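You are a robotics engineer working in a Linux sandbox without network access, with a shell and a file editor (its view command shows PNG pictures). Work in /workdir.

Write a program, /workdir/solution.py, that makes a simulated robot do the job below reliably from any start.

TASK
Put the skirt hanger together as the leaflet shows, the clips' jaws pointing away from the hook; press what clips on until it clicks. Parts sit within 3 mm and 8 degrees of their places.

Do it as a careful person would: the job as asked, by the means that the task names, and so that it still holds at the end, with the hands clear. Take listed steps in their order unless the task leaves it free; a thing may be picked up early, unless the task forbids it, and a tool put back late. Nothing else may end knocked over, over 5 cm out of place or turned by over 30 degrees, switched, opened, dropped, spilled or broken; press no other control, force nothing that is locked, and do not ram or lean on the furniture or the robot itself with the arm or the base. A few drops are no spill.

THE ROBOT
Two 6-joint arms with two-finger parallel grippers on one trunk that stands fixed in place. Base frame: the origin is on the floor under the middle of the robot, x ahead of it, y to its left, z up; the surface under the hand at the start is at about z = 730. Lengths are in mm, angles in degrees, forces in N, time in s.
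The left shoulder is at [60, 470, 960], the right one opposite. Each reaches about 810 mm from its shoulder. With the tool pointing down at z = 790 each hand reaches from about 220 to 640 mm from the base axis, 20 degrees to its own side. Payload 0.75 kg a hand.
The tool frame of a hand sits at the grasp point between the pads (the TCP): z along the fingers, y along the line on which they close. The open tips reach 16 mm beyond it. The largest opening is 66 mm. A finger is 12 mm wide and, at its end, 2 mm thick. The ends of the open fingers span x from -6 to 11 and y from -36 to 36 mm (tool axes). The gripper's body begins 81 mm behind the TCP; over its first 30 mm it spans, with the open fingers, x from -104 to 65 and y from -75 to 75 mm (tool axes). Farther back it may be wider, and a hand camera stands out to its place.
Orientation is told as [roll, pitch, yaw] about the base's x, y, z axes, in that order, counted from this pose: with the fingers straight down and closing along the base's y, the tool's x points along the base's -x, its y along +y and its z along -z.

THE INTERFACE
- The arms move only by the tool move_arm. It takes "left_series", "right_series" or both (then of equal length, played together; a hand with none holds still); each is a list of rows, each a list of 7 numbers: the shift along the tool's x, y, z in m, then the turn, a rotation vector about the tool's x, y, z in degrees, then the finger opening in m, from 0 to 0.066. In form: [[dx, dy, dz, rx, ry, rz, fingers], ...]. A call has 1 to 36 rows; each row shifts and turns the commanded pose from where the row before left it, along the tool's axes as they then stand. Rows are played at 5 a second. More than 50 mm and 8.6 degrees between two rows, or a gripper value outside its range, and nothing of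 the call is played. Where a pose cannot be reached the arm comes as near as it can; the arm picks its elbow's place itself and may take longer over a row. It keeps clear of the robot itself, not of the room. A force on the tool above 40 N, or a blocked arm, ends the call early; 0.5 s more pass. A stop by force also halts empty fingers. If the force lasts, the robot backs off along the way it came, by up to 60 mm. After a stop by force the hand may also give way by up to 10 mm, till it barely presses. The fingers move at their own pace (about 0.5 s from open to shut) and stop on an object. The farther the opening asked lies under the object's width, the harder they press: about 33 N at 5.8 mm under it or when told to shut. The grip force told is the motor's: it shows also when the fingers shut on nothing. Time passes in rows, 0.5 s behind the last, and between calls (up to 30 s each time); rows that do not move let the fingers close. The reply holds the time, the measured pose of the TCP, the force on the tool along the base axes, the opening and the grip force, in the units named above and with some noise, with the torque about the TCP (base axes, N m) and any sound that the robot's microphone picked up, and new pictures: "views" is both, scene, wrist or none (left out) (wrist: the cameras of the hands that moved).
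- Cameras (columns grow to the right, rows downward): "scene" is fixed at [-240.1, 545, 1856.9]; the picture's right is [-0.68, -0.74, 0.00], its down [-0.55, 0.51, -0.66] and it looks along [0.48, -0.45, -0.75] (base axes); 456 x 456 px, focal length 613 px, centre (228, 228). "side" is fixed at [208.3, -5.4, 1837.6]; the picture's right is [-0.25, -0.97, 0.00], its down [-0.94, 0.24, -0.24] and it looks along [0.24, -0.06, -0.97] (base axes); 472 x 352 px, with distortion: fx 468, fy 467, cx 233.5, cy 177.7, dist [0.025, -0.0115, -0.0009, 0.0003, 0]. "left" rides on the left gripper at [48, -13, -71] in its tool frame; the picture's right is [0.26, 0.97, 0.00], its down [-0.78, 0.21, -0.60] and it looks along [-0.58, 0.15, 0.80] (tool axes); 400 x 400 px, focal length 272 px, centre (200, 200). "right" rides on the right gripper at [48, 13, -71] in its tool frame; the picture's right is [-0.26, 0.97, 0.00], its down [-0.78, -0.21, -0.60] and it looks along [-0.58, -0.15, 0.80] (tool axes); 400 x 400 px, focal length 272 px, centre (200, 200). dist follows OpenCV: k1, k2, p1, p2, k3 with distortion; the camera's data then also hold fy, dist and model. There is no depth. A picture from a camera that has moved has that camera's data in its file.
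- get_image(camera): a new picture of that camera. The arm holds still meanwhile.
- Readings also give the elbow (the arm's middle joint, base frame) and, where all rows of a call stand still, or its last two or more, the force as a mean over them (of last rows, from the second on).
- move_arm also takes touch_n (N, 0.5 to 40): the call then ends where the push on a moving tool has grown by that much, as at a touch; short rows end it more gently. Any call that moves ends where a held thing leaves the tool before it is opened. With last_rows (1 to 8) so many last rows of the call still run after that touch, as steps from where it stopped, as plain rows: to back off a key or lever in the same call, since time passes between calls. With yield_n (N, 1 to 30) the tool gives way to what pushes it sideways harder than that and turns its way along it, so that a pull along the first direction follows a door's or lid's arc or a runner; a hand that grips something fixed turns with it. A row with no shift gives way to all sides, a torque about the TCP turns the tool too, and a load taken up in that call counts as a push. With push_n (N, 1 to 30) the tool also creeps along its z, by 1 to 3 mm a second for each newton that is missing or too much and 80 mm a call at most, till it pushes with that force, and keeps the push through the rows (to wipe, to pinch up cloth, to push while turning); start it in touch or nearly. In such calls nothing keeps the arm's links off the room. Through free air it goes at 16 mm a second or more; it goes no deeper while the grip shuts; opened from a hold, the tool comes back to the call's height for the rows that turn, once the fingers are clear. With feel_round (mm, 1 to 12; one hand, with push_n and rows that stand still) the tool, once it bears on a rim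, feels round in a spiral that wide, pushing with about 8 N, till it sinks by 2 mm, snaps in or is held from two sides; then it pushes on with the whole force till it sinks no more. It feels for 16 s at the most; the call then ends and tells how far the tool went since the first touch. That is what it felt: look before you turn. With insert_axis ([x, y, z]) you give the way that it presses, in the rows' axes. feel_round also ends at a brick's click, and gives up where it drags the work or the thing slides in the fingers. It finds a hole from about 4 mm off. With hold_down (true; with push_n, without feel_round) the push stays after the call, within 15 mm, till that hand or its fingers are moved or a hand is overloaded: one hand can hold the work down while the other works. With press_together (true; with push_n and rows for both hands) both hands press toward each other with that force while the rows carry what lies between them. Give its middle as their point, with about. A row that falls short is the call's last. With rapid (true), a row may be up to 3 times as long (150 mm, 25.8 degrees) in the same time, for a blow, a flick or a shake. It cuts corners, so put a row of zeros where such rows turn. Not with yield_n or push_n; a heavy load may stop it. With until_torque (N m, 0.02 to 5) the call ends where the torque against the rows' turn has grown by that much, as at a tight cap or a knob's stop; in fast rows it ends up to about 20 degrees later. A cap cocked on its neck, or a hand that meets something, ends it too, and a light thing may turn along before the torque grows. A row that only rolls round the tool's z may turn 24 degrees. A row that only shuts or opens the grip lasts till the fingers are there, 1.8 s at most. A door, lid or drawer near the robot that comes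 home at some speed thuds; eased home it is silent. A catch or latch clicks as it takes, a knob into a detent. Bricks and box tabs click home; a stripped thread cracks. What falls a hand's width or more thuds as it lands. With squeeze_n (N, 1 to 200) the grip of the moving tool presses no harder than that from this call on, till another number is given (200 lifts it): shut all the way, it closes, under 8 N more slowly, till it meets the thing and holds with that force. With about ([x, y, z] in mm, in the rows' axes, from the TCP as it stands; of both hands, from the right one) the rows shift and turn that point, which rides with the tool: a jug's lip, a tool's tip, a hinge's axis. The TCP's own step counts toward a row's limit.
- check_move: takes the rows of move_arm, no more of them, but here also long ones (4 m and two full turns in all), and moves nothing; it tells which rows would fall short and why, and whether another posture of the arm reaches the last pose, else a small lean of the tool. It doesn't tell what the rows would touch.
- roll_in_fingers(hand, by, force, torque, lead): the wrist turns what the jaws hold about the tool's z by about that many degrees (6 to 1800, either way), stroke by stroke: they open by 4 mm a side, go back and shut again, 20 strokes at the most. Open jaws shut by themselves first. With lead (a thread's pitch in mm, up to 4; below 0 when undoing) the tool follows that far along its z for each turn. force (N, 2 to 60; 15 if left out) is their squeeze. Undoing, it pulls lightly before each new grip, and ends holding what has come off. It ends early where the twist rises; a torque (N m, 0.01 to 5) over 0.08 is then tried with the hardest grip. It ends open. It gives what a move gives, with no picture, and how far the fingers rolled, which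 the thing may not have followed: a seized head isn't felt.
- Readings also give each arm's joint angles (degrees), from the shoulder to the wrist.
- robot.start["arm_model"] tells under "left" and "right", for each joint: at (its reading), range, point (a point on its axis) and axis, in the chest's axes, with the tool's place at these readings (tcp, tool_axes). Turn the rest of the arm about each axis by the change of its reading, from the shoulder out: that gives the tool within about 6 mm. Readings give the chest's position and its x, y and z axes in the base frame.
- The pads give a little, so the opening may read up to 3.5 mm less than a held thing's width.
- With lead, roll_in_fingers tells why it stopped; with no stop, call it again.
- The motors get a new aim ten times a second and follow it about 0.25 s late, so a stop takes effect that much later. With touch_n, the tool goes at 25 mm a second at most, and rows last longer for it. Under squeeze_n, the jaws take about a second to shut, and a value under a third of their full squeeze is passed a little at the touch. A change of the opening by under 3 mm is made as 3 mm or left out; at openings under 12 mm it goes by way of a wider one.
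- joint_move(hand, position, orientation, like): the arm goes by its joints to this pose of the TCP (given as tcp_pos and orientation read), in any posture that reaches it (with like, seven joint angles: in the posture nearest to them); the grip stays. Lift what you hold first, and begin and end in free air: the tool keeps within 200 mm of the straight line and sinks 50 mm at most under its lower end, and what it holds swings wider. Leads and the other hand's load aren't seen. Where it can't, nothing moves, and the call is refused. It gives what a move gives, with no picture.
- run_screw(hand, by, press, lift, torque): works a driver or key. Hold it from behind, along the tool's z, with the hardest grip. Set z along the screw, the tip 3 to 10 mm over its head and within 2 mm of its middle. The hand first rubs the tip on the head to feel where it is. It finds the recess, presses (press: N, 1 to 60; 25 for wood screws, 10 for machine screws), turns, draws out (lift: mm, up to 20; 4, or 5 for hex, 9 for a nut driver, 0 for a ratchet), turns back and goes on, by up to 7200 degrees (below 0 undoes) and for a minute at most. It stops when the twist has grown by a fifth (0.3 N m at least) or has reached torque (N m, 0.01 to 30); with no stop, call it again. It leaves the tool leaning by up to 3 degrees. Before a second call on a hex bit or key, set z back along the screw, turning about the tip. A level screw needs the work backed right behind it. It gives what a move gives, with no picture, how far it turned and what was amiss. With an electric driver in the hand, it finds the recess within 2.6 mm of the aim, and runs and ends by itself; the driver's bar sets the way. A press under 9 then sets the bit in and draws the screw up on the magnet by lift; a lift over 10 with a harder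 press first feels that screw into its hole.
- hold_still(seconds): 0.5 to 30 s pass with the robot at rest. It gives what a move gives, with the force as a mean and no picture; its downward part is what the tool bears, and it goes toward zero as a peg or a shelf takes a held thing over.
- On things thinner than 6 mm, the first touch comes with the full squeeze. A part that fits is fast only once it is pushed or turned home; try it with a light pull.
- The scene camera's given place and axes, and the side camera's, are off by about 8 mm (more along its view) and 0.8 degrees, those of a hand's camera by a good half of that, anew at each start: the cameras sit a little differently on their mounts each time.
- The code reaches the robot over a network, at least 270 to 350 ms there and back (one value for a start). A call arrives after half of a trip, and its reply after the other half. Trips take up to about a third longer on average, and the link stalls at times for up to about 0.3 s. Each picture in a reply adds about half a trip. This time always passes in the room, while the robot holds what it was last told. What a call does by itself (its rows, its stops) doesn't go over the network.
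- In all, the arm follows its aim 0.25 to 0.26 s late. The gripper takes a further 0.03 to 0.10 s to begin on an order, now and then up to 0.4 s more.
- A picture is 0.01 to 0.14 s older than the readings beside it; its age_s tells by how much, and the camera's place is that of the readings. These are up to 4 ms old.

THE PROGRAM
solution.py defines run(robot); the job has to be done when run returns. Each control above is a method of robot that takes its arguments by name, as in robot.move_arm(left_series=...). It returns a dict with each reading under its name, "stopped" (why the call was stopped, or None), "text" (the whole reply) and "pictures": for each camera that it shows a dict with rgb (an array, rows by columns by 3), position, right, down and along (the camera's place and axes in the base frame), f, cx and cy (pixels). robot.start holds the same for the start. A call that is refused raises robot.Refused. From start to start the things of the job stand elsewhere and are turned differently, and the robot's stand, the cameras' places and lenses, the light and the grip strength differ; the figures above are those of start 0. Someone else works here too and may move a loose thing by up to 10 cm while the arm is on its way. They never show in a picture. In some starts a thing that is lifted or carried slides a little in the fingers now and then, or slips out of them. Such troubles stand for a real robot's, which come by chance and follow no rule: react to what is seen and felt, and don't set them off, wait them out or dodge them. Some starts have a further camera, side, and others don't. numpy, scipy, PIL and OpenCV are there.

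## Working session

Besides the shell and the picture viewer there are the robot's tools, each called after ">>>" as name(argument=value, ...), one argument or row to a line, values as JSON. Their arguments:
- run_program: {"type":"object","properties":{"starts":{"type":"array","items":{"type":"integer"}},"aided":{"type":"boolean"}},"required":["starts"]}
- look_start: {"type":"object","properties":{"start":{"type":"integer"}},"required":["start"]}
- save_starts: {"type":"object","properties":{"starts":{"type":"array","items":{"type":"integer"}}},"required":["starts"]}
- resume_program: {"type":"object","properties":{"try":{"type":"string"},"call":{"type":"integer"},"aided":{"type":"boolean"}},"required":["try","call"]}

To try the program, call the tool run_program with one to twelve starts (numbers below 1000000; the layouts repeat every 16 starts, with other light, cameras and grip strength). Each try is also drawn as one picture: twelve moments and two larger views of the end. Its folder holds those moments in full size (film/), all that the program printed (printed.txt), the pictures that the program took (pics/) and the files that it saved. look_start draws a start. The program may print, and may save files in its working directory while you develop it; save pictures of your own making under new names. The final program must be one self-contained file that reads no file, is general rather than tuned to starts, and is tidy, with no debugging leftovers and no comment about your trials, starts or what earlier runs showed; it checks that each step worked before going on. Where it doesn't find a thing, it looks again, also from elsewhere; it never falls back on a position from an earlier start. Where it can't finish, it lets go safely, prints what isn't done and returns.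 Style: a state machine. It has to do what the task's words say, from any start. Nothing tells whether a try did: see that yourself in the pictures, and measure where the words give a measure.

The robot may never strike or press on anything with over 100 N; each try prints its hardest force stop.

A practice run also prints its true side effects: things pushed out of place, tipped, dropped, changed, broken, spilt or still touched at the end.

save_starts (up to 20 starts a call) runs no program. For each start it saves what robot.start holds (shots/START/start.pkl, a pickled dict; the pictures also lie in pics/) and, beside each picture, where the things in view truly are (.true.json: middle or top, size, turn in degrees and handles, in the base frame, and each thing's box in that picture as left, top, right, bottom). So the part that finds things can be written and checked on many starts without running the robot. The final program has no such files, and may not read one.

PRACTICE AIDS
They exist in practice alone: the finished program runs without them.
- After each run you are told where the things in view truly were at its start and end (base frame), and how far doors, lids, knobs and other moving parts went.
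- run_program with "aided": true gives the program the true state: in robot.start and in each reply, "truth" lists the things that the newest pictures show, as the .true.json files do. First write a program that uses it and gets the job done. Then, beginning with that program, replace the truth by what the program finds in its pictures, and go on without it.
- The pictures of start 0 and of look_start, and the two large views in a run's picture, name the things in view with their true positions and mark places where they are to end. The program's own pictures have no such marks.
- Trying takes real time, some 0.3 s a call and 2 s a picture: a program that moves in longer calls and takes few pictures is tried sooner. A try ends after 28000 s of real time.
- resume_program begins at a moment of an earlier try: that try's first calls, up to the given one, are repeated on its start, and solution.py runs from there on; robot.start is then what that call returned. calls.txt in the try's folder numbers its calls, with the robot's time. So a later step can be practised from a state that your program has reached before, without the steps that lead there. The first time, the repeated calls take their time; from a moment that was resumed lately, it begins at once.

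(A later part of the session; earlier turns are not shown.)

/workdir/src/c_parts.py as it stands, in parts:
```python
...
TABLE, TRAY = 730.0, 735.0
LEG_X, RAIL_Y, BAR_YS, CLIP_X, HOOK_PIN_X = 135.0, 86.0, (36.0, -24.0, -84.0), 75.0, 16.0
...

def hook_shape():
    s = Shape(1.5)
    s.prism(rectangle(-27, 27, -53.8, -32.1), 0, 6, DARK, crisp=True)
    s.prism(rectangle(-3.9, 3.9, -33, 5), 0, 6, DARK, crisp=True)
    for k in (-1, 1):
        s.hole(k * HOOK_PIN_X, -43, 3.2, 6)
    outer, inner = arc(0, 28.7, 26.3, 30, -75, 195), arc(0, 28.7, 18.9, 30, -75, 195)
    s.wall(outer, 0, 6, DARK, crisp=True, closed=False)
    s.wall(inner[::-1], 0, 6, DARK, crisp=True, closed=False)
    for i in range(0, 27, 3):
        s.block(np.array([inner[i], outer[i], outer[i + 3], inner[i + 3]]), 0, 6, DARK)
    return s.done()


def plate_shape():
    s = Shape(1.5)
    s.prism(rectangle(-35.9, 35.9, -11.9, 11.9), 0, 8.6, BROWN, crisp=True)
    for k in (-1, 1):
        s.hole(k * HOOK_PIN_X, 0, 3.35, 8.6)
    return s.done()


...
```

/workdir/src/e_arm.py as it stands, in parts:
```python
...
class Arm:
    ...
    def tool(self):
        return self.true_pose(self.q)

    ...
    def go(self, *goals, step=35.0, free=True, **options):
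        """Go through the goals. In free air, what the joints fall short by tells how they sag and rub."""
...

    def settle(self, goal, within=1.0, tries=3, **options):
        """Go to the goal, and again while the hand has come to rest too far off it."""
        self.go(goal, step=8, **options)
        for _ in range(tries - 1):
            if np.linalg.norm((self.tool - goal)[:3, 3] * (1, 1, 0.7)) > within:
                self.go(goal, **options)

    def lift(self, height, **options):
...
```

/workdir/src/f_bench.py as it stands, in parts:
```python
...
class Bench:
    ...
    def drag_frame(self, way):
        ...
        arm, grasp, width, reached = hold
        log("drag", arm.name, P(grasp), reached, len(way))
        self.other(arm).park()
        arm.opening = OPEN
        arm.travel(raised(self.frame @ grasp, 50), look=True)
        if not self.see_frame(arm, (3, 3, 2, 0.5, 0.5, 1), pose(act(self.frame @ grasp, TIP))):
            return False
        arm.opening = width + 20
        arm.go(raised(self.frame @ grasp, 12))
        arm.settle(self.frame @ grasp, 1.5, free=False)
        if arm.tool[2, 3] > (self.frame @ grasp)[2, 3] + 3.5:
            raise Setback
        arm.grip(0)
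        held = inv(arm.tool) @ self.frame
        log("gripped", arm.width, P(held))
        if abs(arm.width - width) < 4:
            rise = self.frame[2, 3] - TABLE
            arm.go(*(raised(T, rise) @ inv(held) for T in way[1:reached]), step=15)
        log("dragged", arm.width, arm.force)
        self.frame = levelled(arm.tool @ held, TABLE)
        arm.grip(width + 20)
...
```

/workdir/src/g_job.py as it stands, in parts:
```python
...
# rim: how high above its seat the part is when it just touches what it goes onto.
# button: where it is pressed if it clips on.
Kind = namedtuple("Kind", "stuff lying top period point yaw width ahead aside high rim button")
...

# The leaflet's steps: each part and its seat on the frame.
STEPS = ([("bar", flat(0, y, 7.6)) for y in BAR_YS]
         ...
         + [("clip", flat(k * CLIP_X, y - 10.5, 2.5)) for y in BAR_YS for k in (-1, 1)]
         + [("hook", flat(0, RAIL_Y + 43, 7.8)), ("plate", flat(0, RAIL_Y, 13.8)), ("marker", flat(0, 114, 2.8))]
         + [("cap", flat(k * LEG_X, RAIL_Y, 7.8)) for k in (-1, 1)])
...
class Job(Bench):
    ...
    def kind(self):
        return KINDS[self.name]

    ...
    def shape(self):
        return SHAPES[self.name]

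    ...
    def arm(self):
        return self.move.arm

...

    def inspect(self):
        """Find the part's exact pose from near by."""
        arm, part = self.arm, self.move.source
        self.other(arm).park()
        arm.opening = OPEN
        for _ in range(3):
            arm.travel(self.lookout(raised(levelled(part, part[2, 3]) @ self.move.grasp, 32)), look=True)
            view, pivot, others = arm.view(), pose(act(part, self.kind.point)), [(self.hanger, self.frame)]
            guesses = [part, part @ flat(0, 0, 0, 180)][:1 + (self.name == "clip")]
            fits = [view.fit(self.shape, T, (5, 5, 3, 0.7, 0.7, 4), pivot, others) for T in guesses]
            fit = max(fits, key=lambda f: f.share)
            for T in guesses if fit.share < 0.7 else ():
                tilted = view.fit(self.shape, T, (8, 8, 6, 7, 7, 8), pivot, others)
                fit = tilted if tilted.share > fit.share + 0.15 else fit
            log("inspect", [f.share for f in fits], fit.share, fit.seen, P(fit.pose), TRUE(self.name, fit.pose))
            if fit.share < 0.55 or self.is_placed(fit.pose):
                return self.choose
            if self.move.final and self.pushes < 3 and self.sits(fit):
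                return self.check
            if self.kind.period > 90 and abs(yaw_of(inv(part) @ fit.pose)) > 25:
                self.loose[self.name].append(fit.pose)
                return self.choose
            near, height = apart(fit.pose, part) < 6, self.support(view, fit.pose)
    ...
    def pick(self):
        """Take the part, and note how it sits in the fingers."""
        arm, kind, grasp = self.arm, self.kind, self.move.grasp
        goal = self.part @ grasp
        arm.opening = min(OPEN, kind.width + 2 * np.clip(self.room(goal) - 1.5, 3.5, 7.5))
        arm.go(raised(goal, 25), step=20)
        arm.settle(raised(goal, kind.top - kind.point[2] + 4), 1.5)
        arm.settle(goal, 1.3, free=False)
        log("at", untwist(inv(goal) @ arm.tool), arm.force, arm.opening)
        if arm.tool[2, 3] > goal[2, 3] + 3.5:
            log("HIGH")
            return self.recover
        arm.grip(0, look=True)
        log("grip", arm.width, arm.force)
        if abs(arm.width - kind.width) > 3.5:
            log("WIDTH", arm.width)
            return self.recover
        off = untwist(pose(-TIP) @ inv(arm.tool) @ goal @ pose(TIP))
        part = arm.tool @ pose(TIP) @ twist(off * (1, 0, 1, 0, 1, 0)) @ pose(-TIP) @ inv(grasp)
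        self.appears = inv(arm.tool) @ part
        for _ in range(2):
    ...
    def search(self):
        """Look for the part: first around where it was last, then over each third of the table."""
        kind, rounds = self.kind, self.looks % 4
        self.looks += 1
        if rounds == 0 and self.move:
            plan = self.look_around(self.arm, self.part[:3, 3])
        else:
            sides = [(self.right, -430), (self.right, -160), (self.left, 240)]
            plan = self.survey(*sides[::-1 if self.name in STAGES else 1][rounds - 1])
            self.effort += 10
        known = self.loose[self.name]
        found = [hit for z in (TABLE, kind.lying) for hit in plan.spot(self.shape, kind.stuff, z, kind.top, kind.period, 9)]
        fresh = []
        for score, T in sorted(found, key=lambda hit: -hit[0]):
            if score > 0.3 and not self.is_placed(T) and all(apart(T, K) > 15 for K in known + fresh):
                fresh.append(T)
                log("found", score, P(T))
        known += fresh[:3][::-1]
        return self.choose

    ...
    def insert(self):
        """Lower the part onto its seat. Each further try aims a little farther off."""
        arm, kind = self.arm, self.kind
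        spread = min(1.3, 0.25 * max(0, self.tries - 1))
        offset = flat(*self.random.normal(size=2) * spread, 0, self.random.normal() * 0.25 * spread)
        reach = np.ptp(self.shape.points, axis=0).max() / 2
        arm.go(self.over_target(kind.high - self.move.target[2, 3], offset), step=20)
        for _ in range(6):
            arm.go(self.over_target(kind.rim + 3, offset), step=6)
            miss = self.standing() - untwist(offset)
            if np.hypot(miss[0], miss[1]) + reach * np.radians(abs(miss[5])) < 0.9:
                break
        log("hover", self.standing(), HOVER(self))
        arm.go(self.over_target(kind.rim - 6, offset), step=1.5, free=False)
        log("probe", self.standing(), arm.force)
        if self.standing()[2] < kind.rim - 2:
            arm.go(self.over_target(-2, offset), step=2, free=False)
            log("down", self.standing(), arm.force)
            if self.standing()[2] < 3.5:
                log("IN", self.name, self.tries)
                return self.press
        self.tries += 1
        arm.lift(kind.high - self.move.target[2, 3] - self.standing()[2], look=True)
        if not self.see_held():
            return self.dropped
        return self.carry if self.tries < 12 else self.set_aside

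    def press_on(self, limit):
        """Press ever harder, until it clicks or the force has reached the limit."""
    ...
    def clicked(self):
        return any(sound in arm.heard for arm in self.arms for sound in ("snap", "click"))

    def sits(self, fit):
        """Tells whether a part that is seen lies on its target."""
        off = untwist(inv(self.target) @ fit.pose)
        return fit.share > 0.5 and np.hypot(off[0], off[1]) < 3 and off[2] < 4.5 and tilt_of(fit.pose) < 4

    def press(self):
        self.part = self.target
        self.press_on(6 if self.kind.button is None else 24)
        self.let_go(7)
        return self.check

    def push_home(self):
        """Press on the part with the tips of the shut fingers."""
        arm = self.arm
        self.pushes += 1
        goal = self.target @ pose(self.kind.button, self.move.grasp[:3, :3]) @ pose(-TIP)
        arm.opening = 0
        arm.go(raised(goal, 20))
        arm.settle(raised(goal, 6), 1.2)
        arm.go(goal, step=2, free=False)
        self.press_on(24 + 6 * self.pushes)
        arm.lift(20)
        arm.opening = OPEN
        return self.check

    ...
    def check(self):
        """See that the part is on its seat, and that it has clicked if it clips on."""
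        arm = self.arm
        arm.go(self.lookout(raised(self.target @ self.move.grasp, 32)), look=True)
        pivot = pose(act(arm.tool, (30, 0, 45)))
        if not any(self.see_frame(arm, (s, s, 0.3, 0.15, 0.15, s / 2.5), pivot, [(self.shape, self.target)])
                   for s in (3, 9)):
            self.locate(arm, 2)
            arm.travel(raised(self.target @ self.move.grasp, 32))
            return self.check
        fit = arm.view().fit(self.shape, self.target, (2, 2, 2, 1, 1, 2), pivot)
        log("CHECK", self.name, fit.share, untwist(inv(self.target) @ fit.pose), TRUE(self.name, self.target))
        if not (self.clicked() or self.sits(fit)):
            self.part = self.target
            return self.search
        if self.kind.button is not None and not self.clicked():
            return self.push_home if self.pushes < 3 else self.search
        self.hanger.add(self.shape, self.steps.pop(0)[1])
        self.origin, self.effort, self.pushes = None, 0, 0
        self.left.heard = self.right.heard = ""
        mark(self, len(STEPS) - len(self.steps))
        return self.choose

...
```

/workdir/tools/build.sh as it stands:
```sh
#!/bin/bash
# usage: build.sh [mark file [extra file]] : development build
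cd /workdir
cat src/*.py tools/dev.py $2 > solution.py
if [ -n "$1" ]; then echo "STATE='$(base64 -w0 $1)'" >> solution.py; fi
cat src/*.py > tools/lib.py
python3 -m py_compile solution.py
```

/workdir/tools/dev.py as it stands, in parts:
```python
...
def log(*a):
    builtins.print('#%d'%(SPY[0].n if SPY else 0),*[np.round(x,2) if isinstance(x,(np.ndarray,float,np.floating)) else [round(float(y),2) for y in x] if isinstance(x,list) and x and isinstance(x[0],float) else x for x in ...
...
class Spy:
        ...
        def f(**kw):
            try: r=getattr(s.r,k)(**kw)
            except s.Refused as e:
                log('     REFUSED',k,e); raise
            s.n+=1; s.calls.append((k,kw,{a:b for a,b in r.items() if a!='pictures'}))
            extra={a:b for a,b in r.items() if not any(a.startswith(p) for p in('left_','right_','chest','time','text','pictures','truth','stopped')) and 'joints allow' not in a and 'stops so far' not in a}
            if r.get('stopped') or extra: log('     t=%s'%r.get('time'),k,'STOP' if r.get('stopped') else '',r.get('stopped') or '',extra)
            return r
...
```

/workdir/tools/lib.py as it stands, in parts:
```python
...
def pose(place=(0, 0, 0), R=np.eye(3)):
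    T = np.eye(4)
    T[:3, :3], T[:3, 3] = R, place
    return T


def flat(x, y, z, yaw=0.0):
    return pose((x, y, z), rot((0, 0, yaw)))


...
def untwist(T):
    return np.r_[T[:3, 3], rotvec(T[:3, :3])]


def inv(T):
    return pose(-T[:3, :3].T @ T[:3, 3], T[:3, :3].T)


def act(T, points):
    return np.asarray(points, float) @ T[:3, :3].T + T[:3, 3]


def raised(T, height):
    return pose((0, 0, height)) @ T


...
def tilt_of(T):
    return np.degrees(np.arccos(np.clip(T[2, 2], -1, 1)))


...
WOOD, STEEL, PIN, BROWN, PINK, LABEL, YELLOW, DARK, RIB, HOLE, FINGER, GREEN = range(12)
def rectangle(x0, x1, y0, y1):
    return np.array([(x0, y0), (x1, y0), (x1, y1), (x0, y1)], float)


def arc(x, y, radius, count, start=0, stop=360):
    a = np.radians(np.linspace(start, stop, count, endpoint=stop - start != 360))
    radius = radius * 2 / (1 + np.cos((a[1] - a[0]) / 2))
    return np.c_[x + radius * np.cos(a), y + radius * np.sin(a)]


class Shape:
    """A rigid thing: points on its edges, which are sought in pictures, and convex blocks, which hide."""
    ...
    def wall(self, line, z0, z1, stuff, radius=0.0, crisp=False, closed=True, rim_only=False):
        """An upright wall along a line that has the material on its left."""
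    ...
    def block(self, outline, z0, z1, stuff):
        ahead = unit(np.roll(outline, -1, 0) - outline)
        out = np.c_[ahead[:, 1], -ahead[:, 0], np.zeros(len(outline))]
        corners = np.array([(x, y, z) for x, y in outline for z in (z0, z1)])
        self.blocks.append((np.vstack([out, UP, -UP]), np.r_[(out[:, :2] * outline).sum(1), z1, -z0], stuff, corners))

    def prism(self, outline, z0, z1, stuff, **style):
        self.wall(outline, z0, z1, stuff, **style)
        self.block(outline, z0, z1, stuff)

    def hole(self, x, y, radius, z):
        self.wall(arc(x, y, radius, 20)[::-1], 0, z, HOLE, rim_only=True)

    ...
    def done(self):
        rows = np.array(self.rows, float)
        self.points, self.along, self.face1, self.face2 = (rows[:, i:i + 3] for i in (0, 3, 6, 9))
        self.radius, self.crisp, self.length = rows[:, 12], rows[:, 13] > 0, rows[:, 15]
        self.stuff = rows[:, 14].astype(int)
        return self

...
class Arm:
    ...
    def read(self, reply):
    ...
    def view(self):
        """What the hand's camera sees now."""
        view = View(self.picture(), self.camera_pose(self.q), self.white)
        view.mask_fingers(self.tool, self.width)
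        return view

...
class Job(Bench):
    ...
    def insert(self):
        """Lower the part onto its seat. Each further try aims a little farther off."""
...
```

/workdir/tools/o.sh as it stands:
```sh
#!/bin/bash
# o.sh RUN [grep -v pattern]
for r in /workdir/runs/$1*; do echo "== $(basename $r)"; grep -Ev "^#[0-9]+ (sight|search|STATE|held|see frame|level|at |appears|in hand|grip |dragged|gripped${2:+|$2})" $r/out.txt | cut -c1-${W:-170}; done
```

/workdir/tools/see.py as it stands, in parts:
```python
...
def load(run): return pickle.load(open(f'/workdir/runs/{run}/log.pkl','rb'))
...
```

View /workdir/v/m.png

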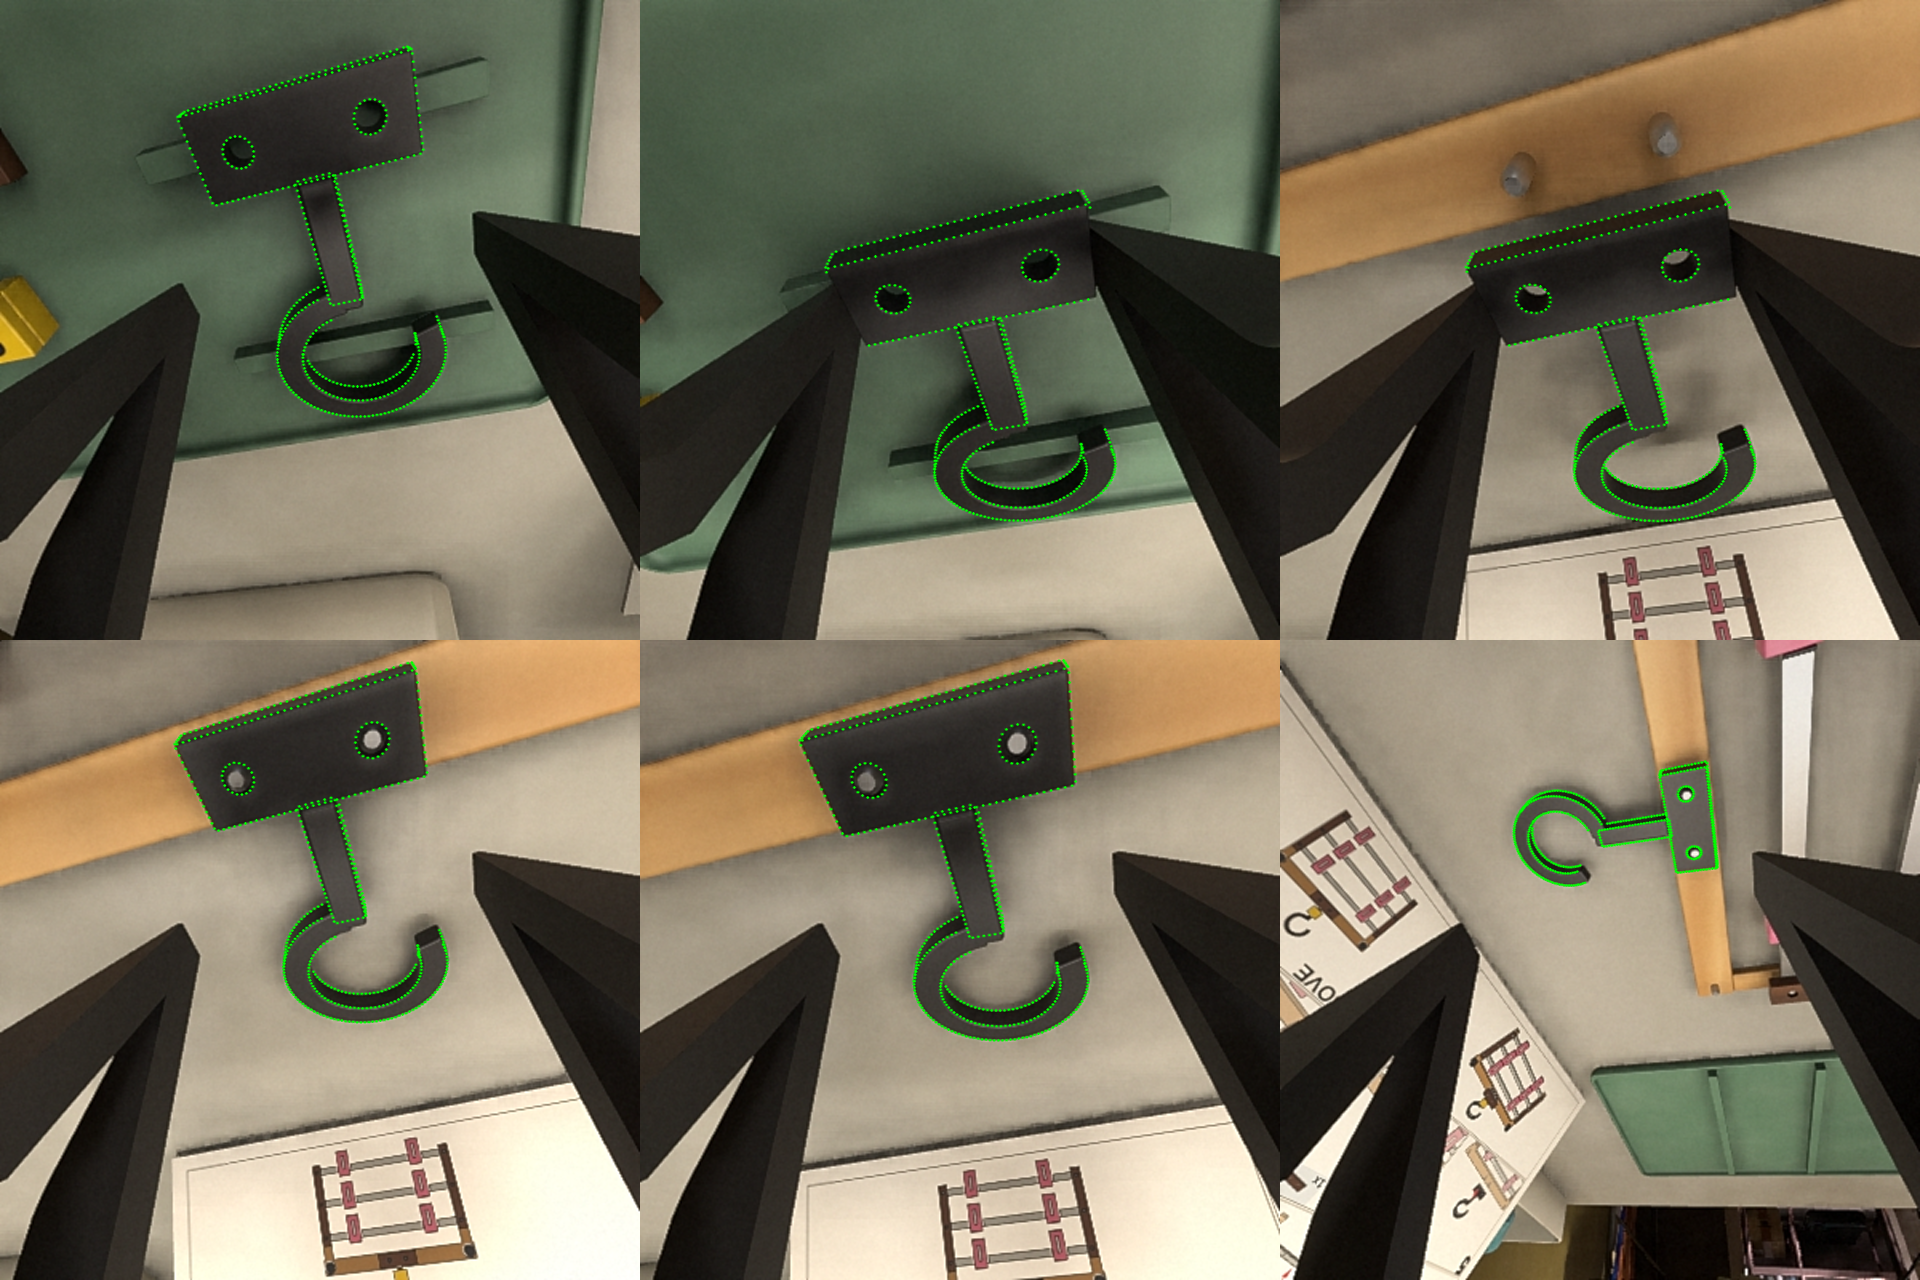

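```bash
cd /workdir && grep -B8 -A2 "HIGH" runs/026_start0/out.txt | cut -c1-150; python3 - <<'E'
s=open('src/c_parts.py').read()
a=s.index('def hook_shape'); b=s.index('def plate_shape')
s=s[:a]+'''def hook_shape():
    s = Shape(1.5)
    s.prism(rectangle(-26.9, 26.9, -53.8, -32.1), 0, 7, DARK, crisp=True)
    s.prism(rectangle(-4.8, 4.8, -33, 5), 0.5, 7.5, DARK, crisp=True)
    for k in (-1, 1):
        s.hole(k * HOOK_PIN_X, -43, 3.7, 7)
    outer, inner = arc(0.4, 28.3, 27.2, 30, -75, 195), arc(0.4, 28.3, 18.9, 30, -75, 195)
    s.wall(outer, 0.5, 7.5, DARK, crisp=True, closed=False)
    s.wall(inner[::-1], 0.5, 7.5, DARK, crisp=True, closed=False)
    for i in range(0, 27, 3):
        s.block(np.array([inner[i], outer[i], outer[i + 3], inner[i + 3]]), 0.5, 7.5, DARK)
    return s.done()


'''+s[b:]
open('src/c_parts.py','w').write(s)
s=open('src/g_job.py').read()
def rep(a,b):
    global s
    assert s.count(a)==1,(a,s.count(a))
    s=s.replace(a,b)
a=s.index('# button: where'); b=s.index("# The leaflet's steps")
s=s[:a]+'''# middle, span: its holes or the ends of its slot lie at middle - span and middle + span.
# clicks: whether it clips on.
Kind = namedtuple("Kind", "stuff lying top period point yaw width ahead aside high rim middle span clicks")
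KINDS = {"bar": Kind(STEEL, TRAY + 8, 5.4, 180, (0, 0, -1.5), 0, 11.8, 106, 18, 38, 13.1, 0, (135, 0), False),
         "strip": Kind(BROWN, TRAY + 8, 8.8, 180, (0, 0, 2.5), 90, 18, -28, 22, 32, 7.4, 0, (0, 60), True),
         "clip": Kind(PINK, TRAY, 17.5, 360, (0, 0.9, 4), 0, 47, -20, 0, 30, 10.5, 10.5, (12, 0), True),
         "hook": Kind(DARK, TRAY + 8, 7, 360, (0, -43, 2), 90, 54, -28, 0, 32, 13.4, -43, (16, 0), False),
         "plate": Kind(BROWN, TRAY, 8.6, 180, (0, 0, 2.5), 0, 23.8, -16, 25, 32, 6.8, 0, (16, 0), True),
         "marker": Kind(YELLOW, TRAY, 15.9, 180, (0, 0, 7), 90, 25.4, -22, 0, 30, 11, 0, (0, 10), True),
         "cap": Kind(DARK, TRAY, 12.8, 30, (0, 0, 5), 0, 17.8, -25, 0, 30, 7.8, 0, (0, 0), True)}

'''+s[b:]
rep('("plate", flat(0, RAIL_Y, 13.8)), ("marker", flat(0, 114, 2.8))','("plate", flat(0, RAIL_Y, 14.4)), ("marker", flat(0, 114, 4))')
rep('''            view, pivot, others = arm.view(), pose(act(part, self.kind.point)), [(self.hanger, self.frame)]
            guesses = [part, part @ flat(0, 0, 0, 180)][:1 + (self.name == "clip")]
            fits = [view.fit(self.shape, T, (5, 5, 3, 0.7, 0.7, 4), pivot, others) for T in guesses]
            fit = max(fits, key=lambda f: f.share)
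            for T in guesses if fit.share < 0.7 else ():
                tilted = view.fit(self.shape, T, (8, 8, 6, 7, 7, 8), pivot, others)
                fit = tilted if tilted.share > fit.share + 0.15 else fit
            log("inspect", [f.share for f in fits], fit.share, fit.seen''','''            view, others = arm.view(), [(self.hanger, self.frame)]
            fit = self.fit_lying(view, part, others)
            log("inspect", fit.share, fit.seen''')
rep('''    def inspect(self):
''','''    def fit_lying(self, view, guess, others=()):
        """Fit the part near a guess: first as lying flat, else as tilted. A clip may lie either way round."""
        pivot = pose(act(guess, self.kind.point))
        guesses = [guess, guess @ flat(0, 1.8, 0, 180)][:1 + (self.name == "clip")]
        best = max((view.fit(self.shape, T, (5, 5, 3, 0.7, 0.7, 4), pivot, others) for T in guesses),
                   key=lambda fit: fit.share)
        for T in guesses if best.share < 0.7 else ():
            tilted = view.fit(self.shape, T, (8, 8, 6, 7, 7, 8), pivot, others)
            best = tilted if tilted.share > best.share + 0.12 else best
        return best

    def inspect(self):
''')
rep('''        reach = np.ptp(self.shape.points, axis=0).max() / 2
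''','')
rep("reach * np.radians(abs(miss[5]))","max(kind.span) * np.radians(abs(miss[5]))")
rep('''        off = untwist(inv(self.target) @ fit.pose)
        return fit.share > 0.5 and np.hypot(off[0], off[1]) < 3 and off[2] < 4.5 and tilt_of(fit.pose) < 4
''','''        holes = np.outer((-1, 1), (*self.kind.span, 0)) + (0, self.kind.middle, 0)
        off = act(inv(self.target) @ fit.pose, holes) - holes
        return fit.share > 0.5 and np.abs(off[:, :2]).max() < 3.5 and off[:, 2].max() < 5.5 and tilt_of(fit.pose) < 10
''')
rep("self.press_on(6 if self.kind.button is None else 24)","self.press_on(24 if self.kind.clicks else 6)")
rep("pose(self.kind.button, self.move","pose((0, self.kind.middle, self.kind.top), self.move")
rep("if self.kind.button is not None and not self.clicked():","if self.kind.clicks and not self.clicked():")
rep("fit = arm.view().fit(self.shape, self.target, (2, 2, 2, 1, 1, 2), pivot)","fit = self.fit_lying(arm.view(), self.target)")
rep("if score > 0.3 and not self.is_placed","if score > 0.4 and not self.is_placed")
open('src/g_job.py','w').write(s)
E
tools/build.sh runs/026_start0/mark_11.pkl; head -3 runs/026_start0/calls.txt; tail -1 runs/026_start0/calls.txt
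```

```text
#39 inspect [0.52, 0.98] 0.98 175.3 (329.6 -314.6 735.7 y-85.5 t0.9) true(335 -321 735 y-86 t0)
#39 STATE choose clip
#39 move right 2.17 (329.6 -314.6 735.7 y-85.5 t0.9) (-3.8 0.9 19.7 y0.0 t180.0) True
#39 STATE inspect clip
#40 inspect [0.84, 0.49] 0.84 182.27 (329.4 -315.2 736.8 y-85.5 t0.6) true(335 -321 735 y-86 t0)
#40 level (329.8 -314.6 735.0 y-85.2 t0.0) 735.0
#40 STATE pick clip
#45 at [-0.78 -1.3  -3.67  0.29 -0.22 -0.24] [ 4.1  1.9 -4. ] 62.0
#45 HIGH
#45 STATE recover clip
#47 STATE search clip
1 0.9 s joint_move
2 1.9 s joint_move
3 6.6 s move_arm
508 1185.5 s move_arm
```

```bash
cd /workdir && python3 - <<'E'
import sys
sys.path.insert(0,'/workdir/tools')
from see import *
calls,DATA,V,F=load('026_start0')
for n in range(40,47):
    k,kw,r=calls[n]
    rows=np.array(kw['right_series']); print(n,len(rows),(rows[:,:3].sum(0)*1000).round(1),r['right_tcp_pos'],r['right_joint angles'],r['right_ft_force'],r['right_grip_width'])
E
grep " at " runs/026_start0/out.txt runs/024_*/out.txt| cut -c1-130
```

```text
40 28 [ 8.6 53.4 -0.5] [333.8, -293.8, 787.6] [34.1, 16.8, 0.0, 127.3, -3.9, 34.4, -59.3] [0.6, 1.0, 2.0] 65.9
41 3 [21.8  0.3  8.5] [335.4, -313.2, 779.0] [31.0, 17.4, 0.0, 129.1, -3.9, 32.3, -62.2] [0.6, 0.4, 2.6] 62.0
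42 3 [-0.3  0.9  8.5] [335.3, -313.4, 770.8] [30.9, 18.8, 0.0, 129.2, -4.1, 30.7, -62.2] [0.0, 0.6, 2.1] 62.0
43 4 [-1.2  1.5 16. ] [333.9, -313.9, 754.5] [30.9, 21.6, 0.0, 129.6, -4.3, 27.3, -62.0] [1.0, 0.5, 2.6] 62.0
44 2 [ -5.7 -13.1  -4.5] [341.1, -309.2, 756.6] [30.9, 21.7, 0.0, 128.5, -4.0, 27.3, -62.3] [-4.1, -1.1, 2.3] 62.0
45 2 [ 1.9  9.5 -5.5] [335.4, -311.8, 758.3] [30.9, 21.0, 0.0, 129.4, -3.7, 27.9, -62.7] [4.1, 1.9, -4.0] 62.0
46 3 [0. 0. 0.] [335.2, -312.0, 758.3] [31.0, 21.0, 0.0, 129.4, -4.0, 27.9, -62.7] [3.6, 1.8, -3.5] 65.9
runs/026_start0/out.txt:#5 at [ 0.48 -0.32 -0.49  0.22  0.05  0.11] [1.1 0.3 2.5] 62.0
runs/026_start0/out.txt:#45 at [-0.78 -1.3  -3.67  0.29 -0.22 -0.24] [ 4.1  1.9 -4. ] 62.0
runs/026_start0/out.txt:#57 at [ 0.17  0.52 -0.14 -0.01 -0.07  0.45] [0.9 0.  1.8] 62.0
runs/026_start0/out.txt:#76 at [ 0.33 -0.19 -0.15 -0.04 -0.04 -0.41] [0.4 0.7 2.6] 62.0
runs/026_start0/out.txt:#102 at [-0.46  0.33  1.03 -0.25 -0.35  0.48] [-0.3  0.8  2.6] 62.0
runs/026_start0/out.txt:#122 at [-0.28  0.35 -0.66  0.28 -0.02 -0.23] [0.3 1.1 1.7] 62.0
runs/026_start0/out.txt:#140 at [ 0.48 -0.33 -0.75 -0.03 -0.01 -0.06] [1.2 0.2 2.8] 62.0
runs/026_start0/out.txt:#161 at [-0.05  0.06  0.16 -0.09 -0.14  0.12] [1.5 0.  2.3] 66.0
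runs/024_start0/out.txt:#71 at [ 0.65  0.28  1.54 -0.05  0.17  0.09] [-4.2  3.1  1.1]
runs/024_start0/out.txt:#87 at [-0.66 -0.4  -0.48 -0.04 -0.12  0.29] [1.1 0.2 2.3]
runs/024_start0/out.txt:#112 at [-1.02 -0.23  0.33  0.21 -0.03 -0.03] [-5.9  3.2  2.6]
runs/024_start0/out.txt:#126 at [-0.34  0.41 -0.36 -0.17  0.13  0.09] [-4.7 -4.6  3.2]
runs/024_start0/out.txt:#150 at [-0.64 -0.36 -0.78  0.17 -0.52 -0.17] [-3.8  2.1  2.1]
runs/024_start0/out.txt:#165 at [-0.56  0.41  0.11  0.12  0.17  0.18] [0.1 1.9 2.2]
runs/024_start0/out.txt:#186 at [ 0.07  0.48  0.18 -0.06 -0.23 -0.01] [-5.   2.3  2. ]
runs/024_start0/out.txt:#200 at [-0.28 -0.03 -0.23 -0.21  0.19 -0.21] [ 0.2 -0.4  2.7]
runs/024_start0/out.txt:#220 at [-0.52 -0.28 -0.13  0.09  0.08  0.14] [-2.4  0.7  2.5]
runs/024_start0/out.txt:#245 at [-0.91  0.21 -0.46 -0.18 -0.02 -0.02] [1.7 0.9 2.2]
runs/024_start2/out.txt:#68 at [ 1.2  -1.16  1.84  0.17  0.22 -0.05] [ 2.1 -3.8 -0.4]
runs/024_start2/out.txt:#83 at [-0.28 -0.82 -0.59 -0.02  0.09  0.2 ] [-1.9 -5.7  2. ]
runs/024_start3/out.txt:#68 at [-0.02 -0.46 -0.08 -0.06  0.05  0.19] [-3.1  2.7  2.9]
runs/024_start3/out.txt:#81 at [ 0.22  0.38  0.3  -0.33  0.21  0.05] [-0.5 -1.   1.9]
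runs/024_start3/out.txt:#102 at [-0.96 -0.18  0.37 -0.08  0.11  0.41] [-3.8  2.9  3. ]
runs/024_start3/out.txt:#118 at [ 0.28  0.95  0.36 -0.05 -0.05  0.21] [-0.1  0.   3.1]
runs/024_start8/out.txt:#71 at [ 0.13  0.56 -0.31 -0.22 -0.01 -0.01] [0.5 0.7 2.5]
```

```bash
cd /workdir && python3 - <<'E'
def edit(path,pairs):
    s=open(path).read()
    for a,b in pairs:
        assert s.count(a)==1,(a,s.count(a))
        s=s.replace(a,b)
    open(path,'w').write(s)
edit('src/e_arm.py',[('''    def settle(self, goal, within=1.0, tries=3, **options):
        """Go to the goal, and again while the hand has come to rest too far off it."""
        self.go(goal, step=8, **options)
        for _ in range(tries - 1):
            if np.linalg.norm((self.tool - goal)[:3, 3] * (1, 1, 0.7)) > within:
                self.go(goal, **options)
''','''    def is_at(self, goal, within):
        return np.linalg.norm((self.tool - goal)[:3, 3] * (1, 1, 0.8)) < within

    def settle(self, goal, within):
        """Go to a goal in free air, and again while the hand has come to rest too far off it."""
        for _ in range(3):
            self.go(goal, step=8)
            if self.is_at(goal, within):
                break

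    def descend(self, goal, height):
        """Come down to the goal from so high above it."""
        for _ in range(3):
            self.settle(raised(goal, height), 1.5)
            self.go(goal, step=6, free=False)
            if self.is_at(goal, 2):
                break
        if self.tool[2, 3] > goal[2, 3] + 3:
            raise Setback
''')])
edit('src/f_bench.py',[('''        arm.go(raised(self.frame @ grasp, 12))
        arm.settle(self.frame @ grasp, 1.5, free=False)
        if arm.tool[2, 3] > (self.frame @ grasp)[2, 3] + 3.5:
            raise Setback
''','''        arm.descend(self.frame @ grasp, 14)
''')])
edit('src/g_job.py',[('''        arm.settle(raised(goal, kind.top - kind.point[2] + 4), 1.5)
        arm.settle(goal, 1.3, free=False)
''','''        arm.descend(goal, kind.top - kind.point[2] + 4)
'''),('''        if arm.tool[2, 3] > goal[2, 3] + 3.5:
            log("HIGH")
            return self.recover
''','')])
E
cat > tools/ed.py <<'E'
def edit(path,*pairs):
    path='/workdir/'+path; s=open(path).read()
    for a,b in zip(pairs[::2],pairs[1::2]):
        assert s.count(a)==1,(a,s.count(a))
        s=s.replace(a,b)
    open(path,'w').write(s)
def between(path,a,b,new):
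    path='/workdir/'+path; s=open(path).read(); i=s.index(a); j=s.index(b,i)
    open(path,'w').write(s[:i]+new+s[j:])
E
tools/build.sh runs/026_start0/mark_11.pkl
```

```text
(no output)
```

>>> resume_program(
  try="026_start0",
  call=395,
  aided=true,
)

```text
start 0: the program ran to its end; ended at 1274 s after 157 calls; force stops 1, the hardest at 40 N; side effects: none; picture: runs/027_start0/film.png
truly, at the start (base frame, mm): hanger frame middle [410.0, -50.0, 741.0], turned -90.0 degrees; clip bar middle [450.0, 180.0, 748.0], turned 0.0 degrees; clip bar middle [450.0, 223.0, 748.0], turned 0.0 degrees; clip bar middle [450.0, 266.0, 748.0], turned 0.0 degrees; side strip middle [450.0, 310.0, 747.0], turned -90.0 degrees; side strip middle [450.0, 356.0, 747.0], turned -90.0 degrees; skirt clip middle [335.0, -321.0, 745.0], turned -86.0 degrees; skirt clip middle [335.0, -394.0, 745.0], turned -95.0 degrees; skirt clip middle [335.0, -470.0, 745.0], turned -88.0 degrees; skirt clip middle [413.0, -321.0, 745.0], turned -86.0 degrees; skirt clip middle [413.0, -394.0, 745.0], turned -95.0 degrees; skirt clip middle [413.0, -470.0, 745.0], turned -88.0 degrees; hanger hook middle [534.0, -340.0, 746.0], turned -90.0 degrees; head plate middle [472.0, -455.0, 739.0], turned -90.0 degrees; size marker middle [523.0, -455.0, 743.0], turned -90.0 degrees; corner cap middle [575.0, -425.0, 742.0], turned 0.0 degrees
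truly, at the end (base frame, mm): hanger frame middle [409.0, -313.0, 748.0], turned -92.0 degrees; clip bar middle [444.0, -314.0, 751.0], turned 88.0 degrees; clip bar middle [384.0, -312.0, 750.0], turned 88.0 degrees; clip bar middle [324.0, -309.0, 749.0], turned 88.0 degrees; side strip middle [378.0, -447.0, 761.0], turned 87.0 degrees; side strip middle [390.0, -177.0, 751.0], turned -92.0 degrees; skirt clip middle [431.0, -389.0, 754.0], turned -93.0 degrees; skirt clip middle [371.0, -386.0, 753.0], turned -93.0 degrees; skirt clip middle [311.0, -384.0, 752.0], turned -93.0 degrees; skirt clip middle [437.0, -239.0, 748.0], turned -92.0 degrees; skirt clip middle [377.0, -237.0, 747.0], turned -92.0 degrees; skirt clip middle [317.0, -234.0, 746.0], turned -94.0 degrees; hanger hook middle [535.0, -341.0, 754.0], turned -92.0 degrees; head plate middle [528.0, -550.0, 739.0], turned -69.0 degrees; size marker middle [575.0, -531.0, 743.0], turned -69.0 degrees; corner cap middle [613.0, -485.0, 742.0], turned 21.0 degrees
Not done: hook, plate, marker, cap, cap
```

```bash
cd /workdir; W=200 tools/o.sh 027
```

```text
== 027_start0
#0 move right 1.25 (528.0 -330.0 743.0 y-88.2 t0.0) (0.0 -39.2 17.7 y0.0 t180.0) True
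#1 inspect 0.82 497.83 (528.3 -331.4 744.2 y-89.3 t0.8) true(534 -340 742 y-90 t0)
#10 hover [-0.02  0.26 16.49 -0.12  0.15 -0.14] bias(-1.9 -0.9 0.9 y0.9)
#11 probe [ 0.22 -0.21  6.57 -0.1   0.13 -0.11] [1.3 1.3 1.8]
#12 down [-2.84  2.74  1.39  0.42  0.6  -0.13] [3.4 1.7 6.8]
#12 IN hook 0
#13 press [-2.76  2.41  1.21  0.32  0.6  -0.32] [-3.9 -5.7 10.2]
#17 CHECK hook 0.77 [-0.54 -0.98  0.55 -6.66  2.44  0.22] true(526 -95 729 y-90 t7)
#19 found 0.63 (516.0 -86.0 730.0 y-88.2 t0.0)
#19 move right 5.34 (516.0 -86.0 730.0 y-88.2 t0.0) (0.0 -39.2 17.7 y0.0 t180.0) True
#20 inspect 0.73 505.58 (516.1 -86.4 738.0 y-89.1 t7.1) true(526 -95 729 y-90 t7)
#28 laid [-0.3   1.67  0.95  0.02 -0.09  0.02]
#30 move right 2.48 (528.6 -331.6 743.0 y-89.5 t0.0) (0.0 -39.2 17.7 y0.0 t180.0) True
#31 inspect 0.81 485.06 (530.2 -330.6 744.1 y-89.4 t0.7) true(536 -339 742 y-90 t0)
#37 SLID [2.48 0.   3.48 0.   9.66 0.  ]
#41 hover [-0.07  0.27 15.03 -0.01 -0.04 -0.05] bias(0.0 -0.9 -0.0 y1.0)
#42 probe [-0.06 -0.12  8.77 -0.19 -0.04 -0.07] [ 0.3 -1.2  2.7]
#43 down [-0.09 -0.14  1.66 -0.07  0.02 -0.21] [-5.  -5.9  5.5]
#43 IN hook 0
#44 press [-0.54  0.44  1.15  0.04  0.21 -0.28] [-0.2 -1.  13.7]
#48 CHECK hook 0.76 [-0.38 -1.13  1.09 -6.72  2.8   0.29] true(524 -96 729 y-90 t7)
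#50 found 0.66 (516.0 -88.0 730.0 y-88.2 t0.0)
#50 move right 3.56 (516.0 -88.0 730.0 y-88.2 t0.0) (0.0 -39.2 17.7 y0.0 t180.0) True
#51 inspect 0.73 502.82 (514.6 -87.8 738.0 y-89.2 t7.2) true(524 -96 729 y-90 t7)
#65 laid [-0.69  5.31  9.21  1.16  0.21  0.12]
#67 move right 1.4 (528.6 -331.6 743.0 y-89.5 t0.0) (0.0 -39.2 17.7 y0.0 t180.0) True
#68 inspect 0.19 505.67 (529.9 -331.6 744.6 y-89.5 t0.5) true(535 -340 731 y-94 t22)
#70 found 0.72 (528.0 -330.0 743.0 y-88.2 t0.0)
#70 found 0.4 (476.0 -298.0 730.0 y20.5 t0.0)
#70 move right 1.38 (528.0 -330.0 743.0 y-88.2 t0.0) (0.0 -39.2 17.7 y0.0 t180.0) True
#71 inspect 0.28 498.58 (529.3 -331.2 747.0 y-90.6 t0.2) true(535 -340 731 y-94 t22)
#71 move right 2.84 (476.0 -298.0 730.0 y20.5 t0.0) (0.0 -39.2 17.7 y0.0 t180.0) True
#72 inspect 0.13 477.56 (475.9 -303.7 730.2 y20.8 t0.3) true(535 -340 731 y-94 t22)
#77 found 0.57 (536.0 -330.0 743.0 y-93.3 t0.0)
#77 move right 1.49 (536.0 -330.0 743.0 y-93.3 t0.0) (0.0 -39.2 17.7 y0.0 t180.0) True
#78 inspect 0.42 502.92 (529.5 -330.3 749.4 y-87.3 t18.2) true(535 -340 731 y-94 t22)
#83 found 0.53 (526.0 -330.0 743.0 y-77.9 t0.0)
#83 found 0.41 (444.0 -368.0 730.0 y123.1 t0.0)
#83 move right 1.16 (526.0 -330.0 743.0 y-77.9 t0.0) (0.0 -39.2 17.7 y0.0 t180.0) True
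#84 inspect 0.18 496.89 (529.4 -328.8 744.3 y-79.7 t0.6) true(535 -340 731 y-94 t22)
#84 move right 3.0 (444.0 -368.0 730.0 y123.1 t0.0) (-0.0 -46.8 17.7 y0.0 t180.0) True
#85 inspect 0.09 262.11 (449.2 -373.7 729.5 y125.8 t0.2) true(535 -340 731 y-93 t22)
#94 found 0.53 (542.0 -324.0 730.0 y-83.1 t0.0)
#94 move right 1.27 (542.0 -324.0 730.0 y-83.1 t0.0) (0.0 -39.2 17.7 y0.0 t180.0) True
#95 inspect 0.12 483.47 (544.0 -331.8 729.7 y-83.7 t0.2) true(535 -340 731 y-93 t22)
#100 found 0.57 (534.0 -330.0 743.0 y-88.2 t0.0)
#100 move right 1.38 (534.0 -330.0 743.0 y-88.2 t0.0) (0.0 -39.2 17.7 y0.0 t180.0) True
#101 inspect 0.25 507.25 (530.3 -332.1 744.7 y-89.2 t0.6) true(535 -340 731 y-93 t22)
#106 found 0.52 (526.0 -330.0 743.0 y-77.9 t0.0)
#106 found 0.41 (444.0 -370.0 730.0 y123.1 t0.0)
#106 move right 1.16 (526.0 -330.0 743.0 y-77.9 t0.0) (0.0 -39.2 17.7 y0.0 t180.0) True
#107 inspect 0.2 492.57 (529.7 -329.2 743.6 y-81.6 t0.7) true(535 -340 731 y-93 t22)
#107 move right 3.0 (444.0 -370.0 730.0 y123.1 t0.0) (-0.0 -46.8 17.7 y0.0 t180.0) True
#108 inspect 0.09 265.2 (449.0 -372.0 729.4 y121.8 t0.1) true(535 -340 731 y-93 t22)
#117 found 0.54 (542.0 -326.0 730.0 y-83.1 t0.0)
#117 move right 1.27 (542.0 -326.0 730.0 y-83.1 t0.0) (0.0 -39.2 17.7 y0.0 t180.0) True
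#118 inspect 0.13 490.48 (544.2 -325.2 729.6 y-83.3 t0.1) true(535 -341 731 y-92 t21)
#123 found 0.58 (534.0 -330.0 743.0 y-88.2 t0.0)
#123 move right 1.38 (534.0 -330.0 743.0 y-88.2 t0.0) (0.0 -39.2 17.7 y0.0 t180.0) True
#124 inspect 0.43 513.05 (529.6 -331.2 749.2 y-86.5 t18.6) true(535 -341 731 y-92 t21)
#129 found 0.54 (526.0 -330.0 743.0 y-77.9 t0.0)
#129 found 0.4 (444.0 -368.0 730.0 y123.1 t0.0)
#129 move right 1.16 (526.0 -330.0 743.0 y-77.9 t0.0) (0.0 -39.2 17.7 y0.0 t180.0) True
#130 inspect 0.32 500.93 (529.9 -330.5 745.4 y-82.8 t12.4) true(535 -341 731 y-92 t21)
#130 move right 3.0 (444.0 -368.0 730.0 y123.1 t0.0) (-0.0 -46.8 17.7 y0.0 t180.0) True
#131 inspect 0.08 270.19 (447.6 -371.4 732.5 y120.6 t0.1) true(535 -341 731 y-92 t21)
#140 found 0.53 (542.0 -326.0 730.0 y-83.1 t0.0)
#140 move right 1.27 (542.0 -326.0 730.0 y-83.1 t0.0) (0.0 -39.2 17.7 y0.0 t180.0) True
#141 inspect 0.15 497.57 (542.2 -325.6 731.5 y-85.1 t0.2) true(535 -341 731 y-92 t21)
#146 found 0.57 (534.0 -330.0 743.0 y-88.2 t0.0)
#146 found 0.4 (314.0 -648.0 730.0 y112.8 t0.0)
#146 move right 1.38 (534.0 -330.0 743.0 y-88.2 t0.0) (0.0 -39.2 17.7 y0.0 t180.0) True
#147 inspect 0.42 512.32 (528.8 -331.0 749.5 y-85.6 t17.4) true(535 -341 731 y-92 t21)
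#147 move right 3.61 (314.0 -648.0 730.0 y112.8 t0.0) (0.0 -39.2 17.7 y0.0 t180.0) True
#148      t=1250.3 move_arm STOP stopped in row 27 (right hand): the force on the tool passed its limit at 40 N (the readings are from after the stop); the commanded pose is now the measured one {}
#149 SETBACK ['                                                               ~~~~~^^', '    ~~~~~~~~~~^^^^^^^^^^^^^^^^^^^^^^^^^^^^^^^^^^^^^^^^^^^^^^^^^^^^^^^^^^^^^^^^^^^^^^^^^^^^^^^^^^^', '    ~~~~~~
#154 found 0.54 (526.0 -330.0 743.0 y-77.9 t0.0)
#154 found 0.42 (444.0 -368.0 730.0 y123.1 t0.0)
#157 END 11 t= 1273.7 cpu 20
```

View /workdir/runs/027_start0/film.png

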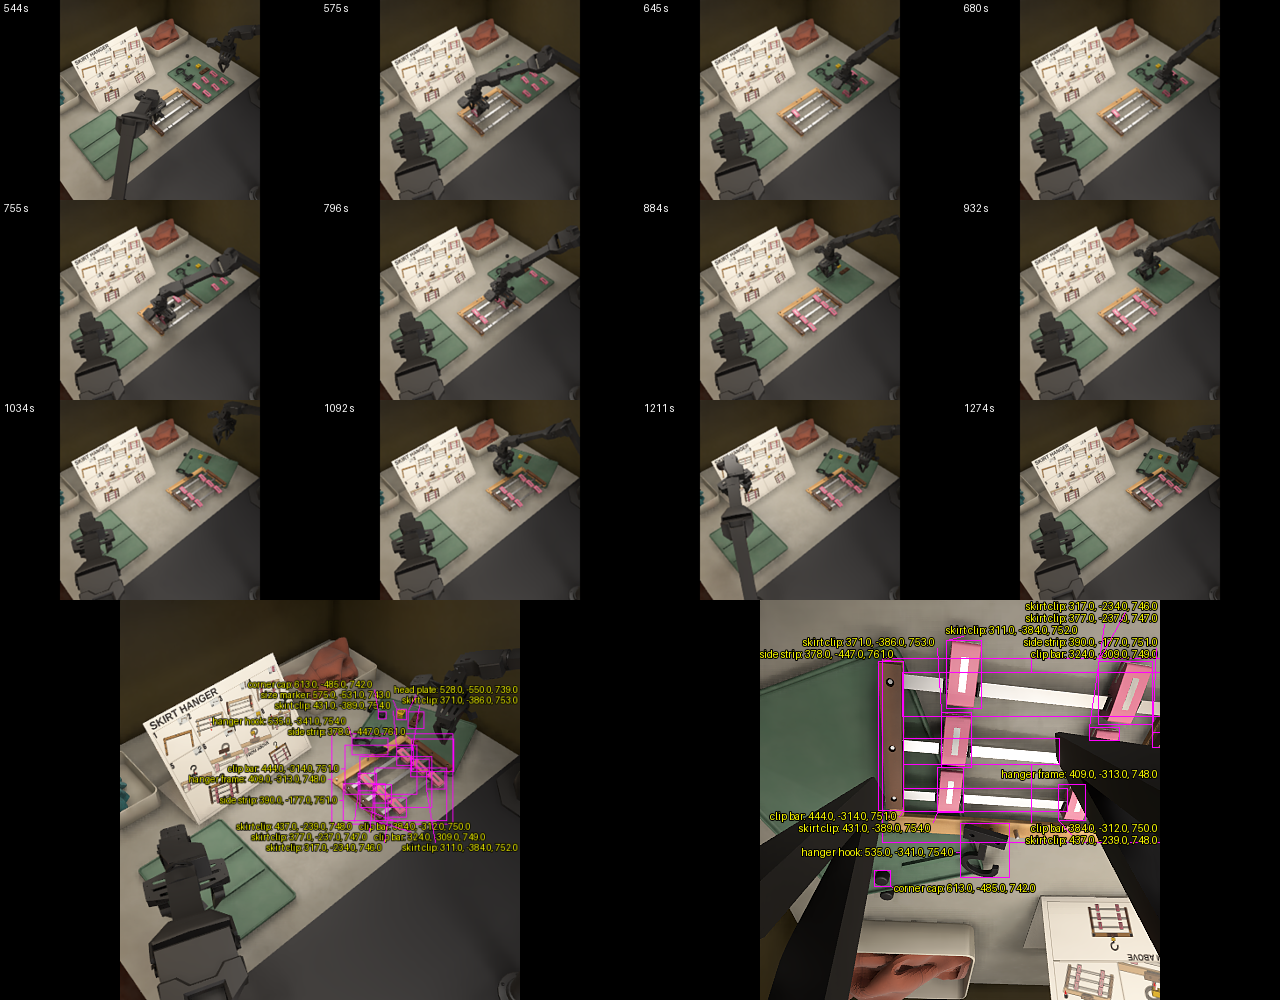

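```bash
cd /workdir && python3 - <<'E'
import sys
sys.path.insert(0,'/workdir/tools')
from see import *
calls,DATA,V,F=load('027_start0')
for n in range(146,152):
    k,kw,r=calls[n]
    print(n,k,len(kw.get('right_series',[])),r['right_tcp_pos'],r['right_orientation'],r['right_joint angles'],r['right_ft_force'],r['right_grip_width'])
E
python3 tools/see.py 027_start0 141 154 0.8 4
```

```text
146 move_arm 5 [534.5, -459.7, 957.4] [-3.7, -1.6, -0.8] [2.8, 23.6, 0.0, 76.8, -3.9, 78.2, 4.4] [-8.6, -0.4, -1.2] 65.8
147 move_arm 9 [528.3, -335.5, 791.0] [-2.5, -2.5, 2.7] [17.3, 38.3, 0.0, 85.8, -3.7, 54.3, 16.8] [1.4, 0.2, 1.8] 65.8
148 move_arm 27 [341.4, -623.3, 791.9] [1.9, -0.7, -150.0] [-27.6, 15.6, 0.0, 128.0, -2.7, 35.2, 124.6] [1.2, -0.6, -2.3] 65.8
149 joint_move 0 [341.9, -623.2, 792.7] [1.7, -0.7, -149.9] [-27.6, 15.6, 0.0, 127.7, -2.4, 35.6, 124.2] [-4.3, 4.2, -0.4] 65.8
150 move_arm 27 [301.7, -234.1, 962.2] [-1.4, -3.5, -0.3] [46.4, -1.8, 0.0, 111.3, -3.7, 69.2, 47.9] [-3.6, -4.3, -2.1] 65.8
151 move_arm 6 [298.4, -91.7, 957.1] [-1.0, -3.6, -0.3] [59.4, 18.6, 0.0, 84.8, -3.7, 75.8, 60.5] [-3.5, -6.7, -0.6] 65.8
12 views
```

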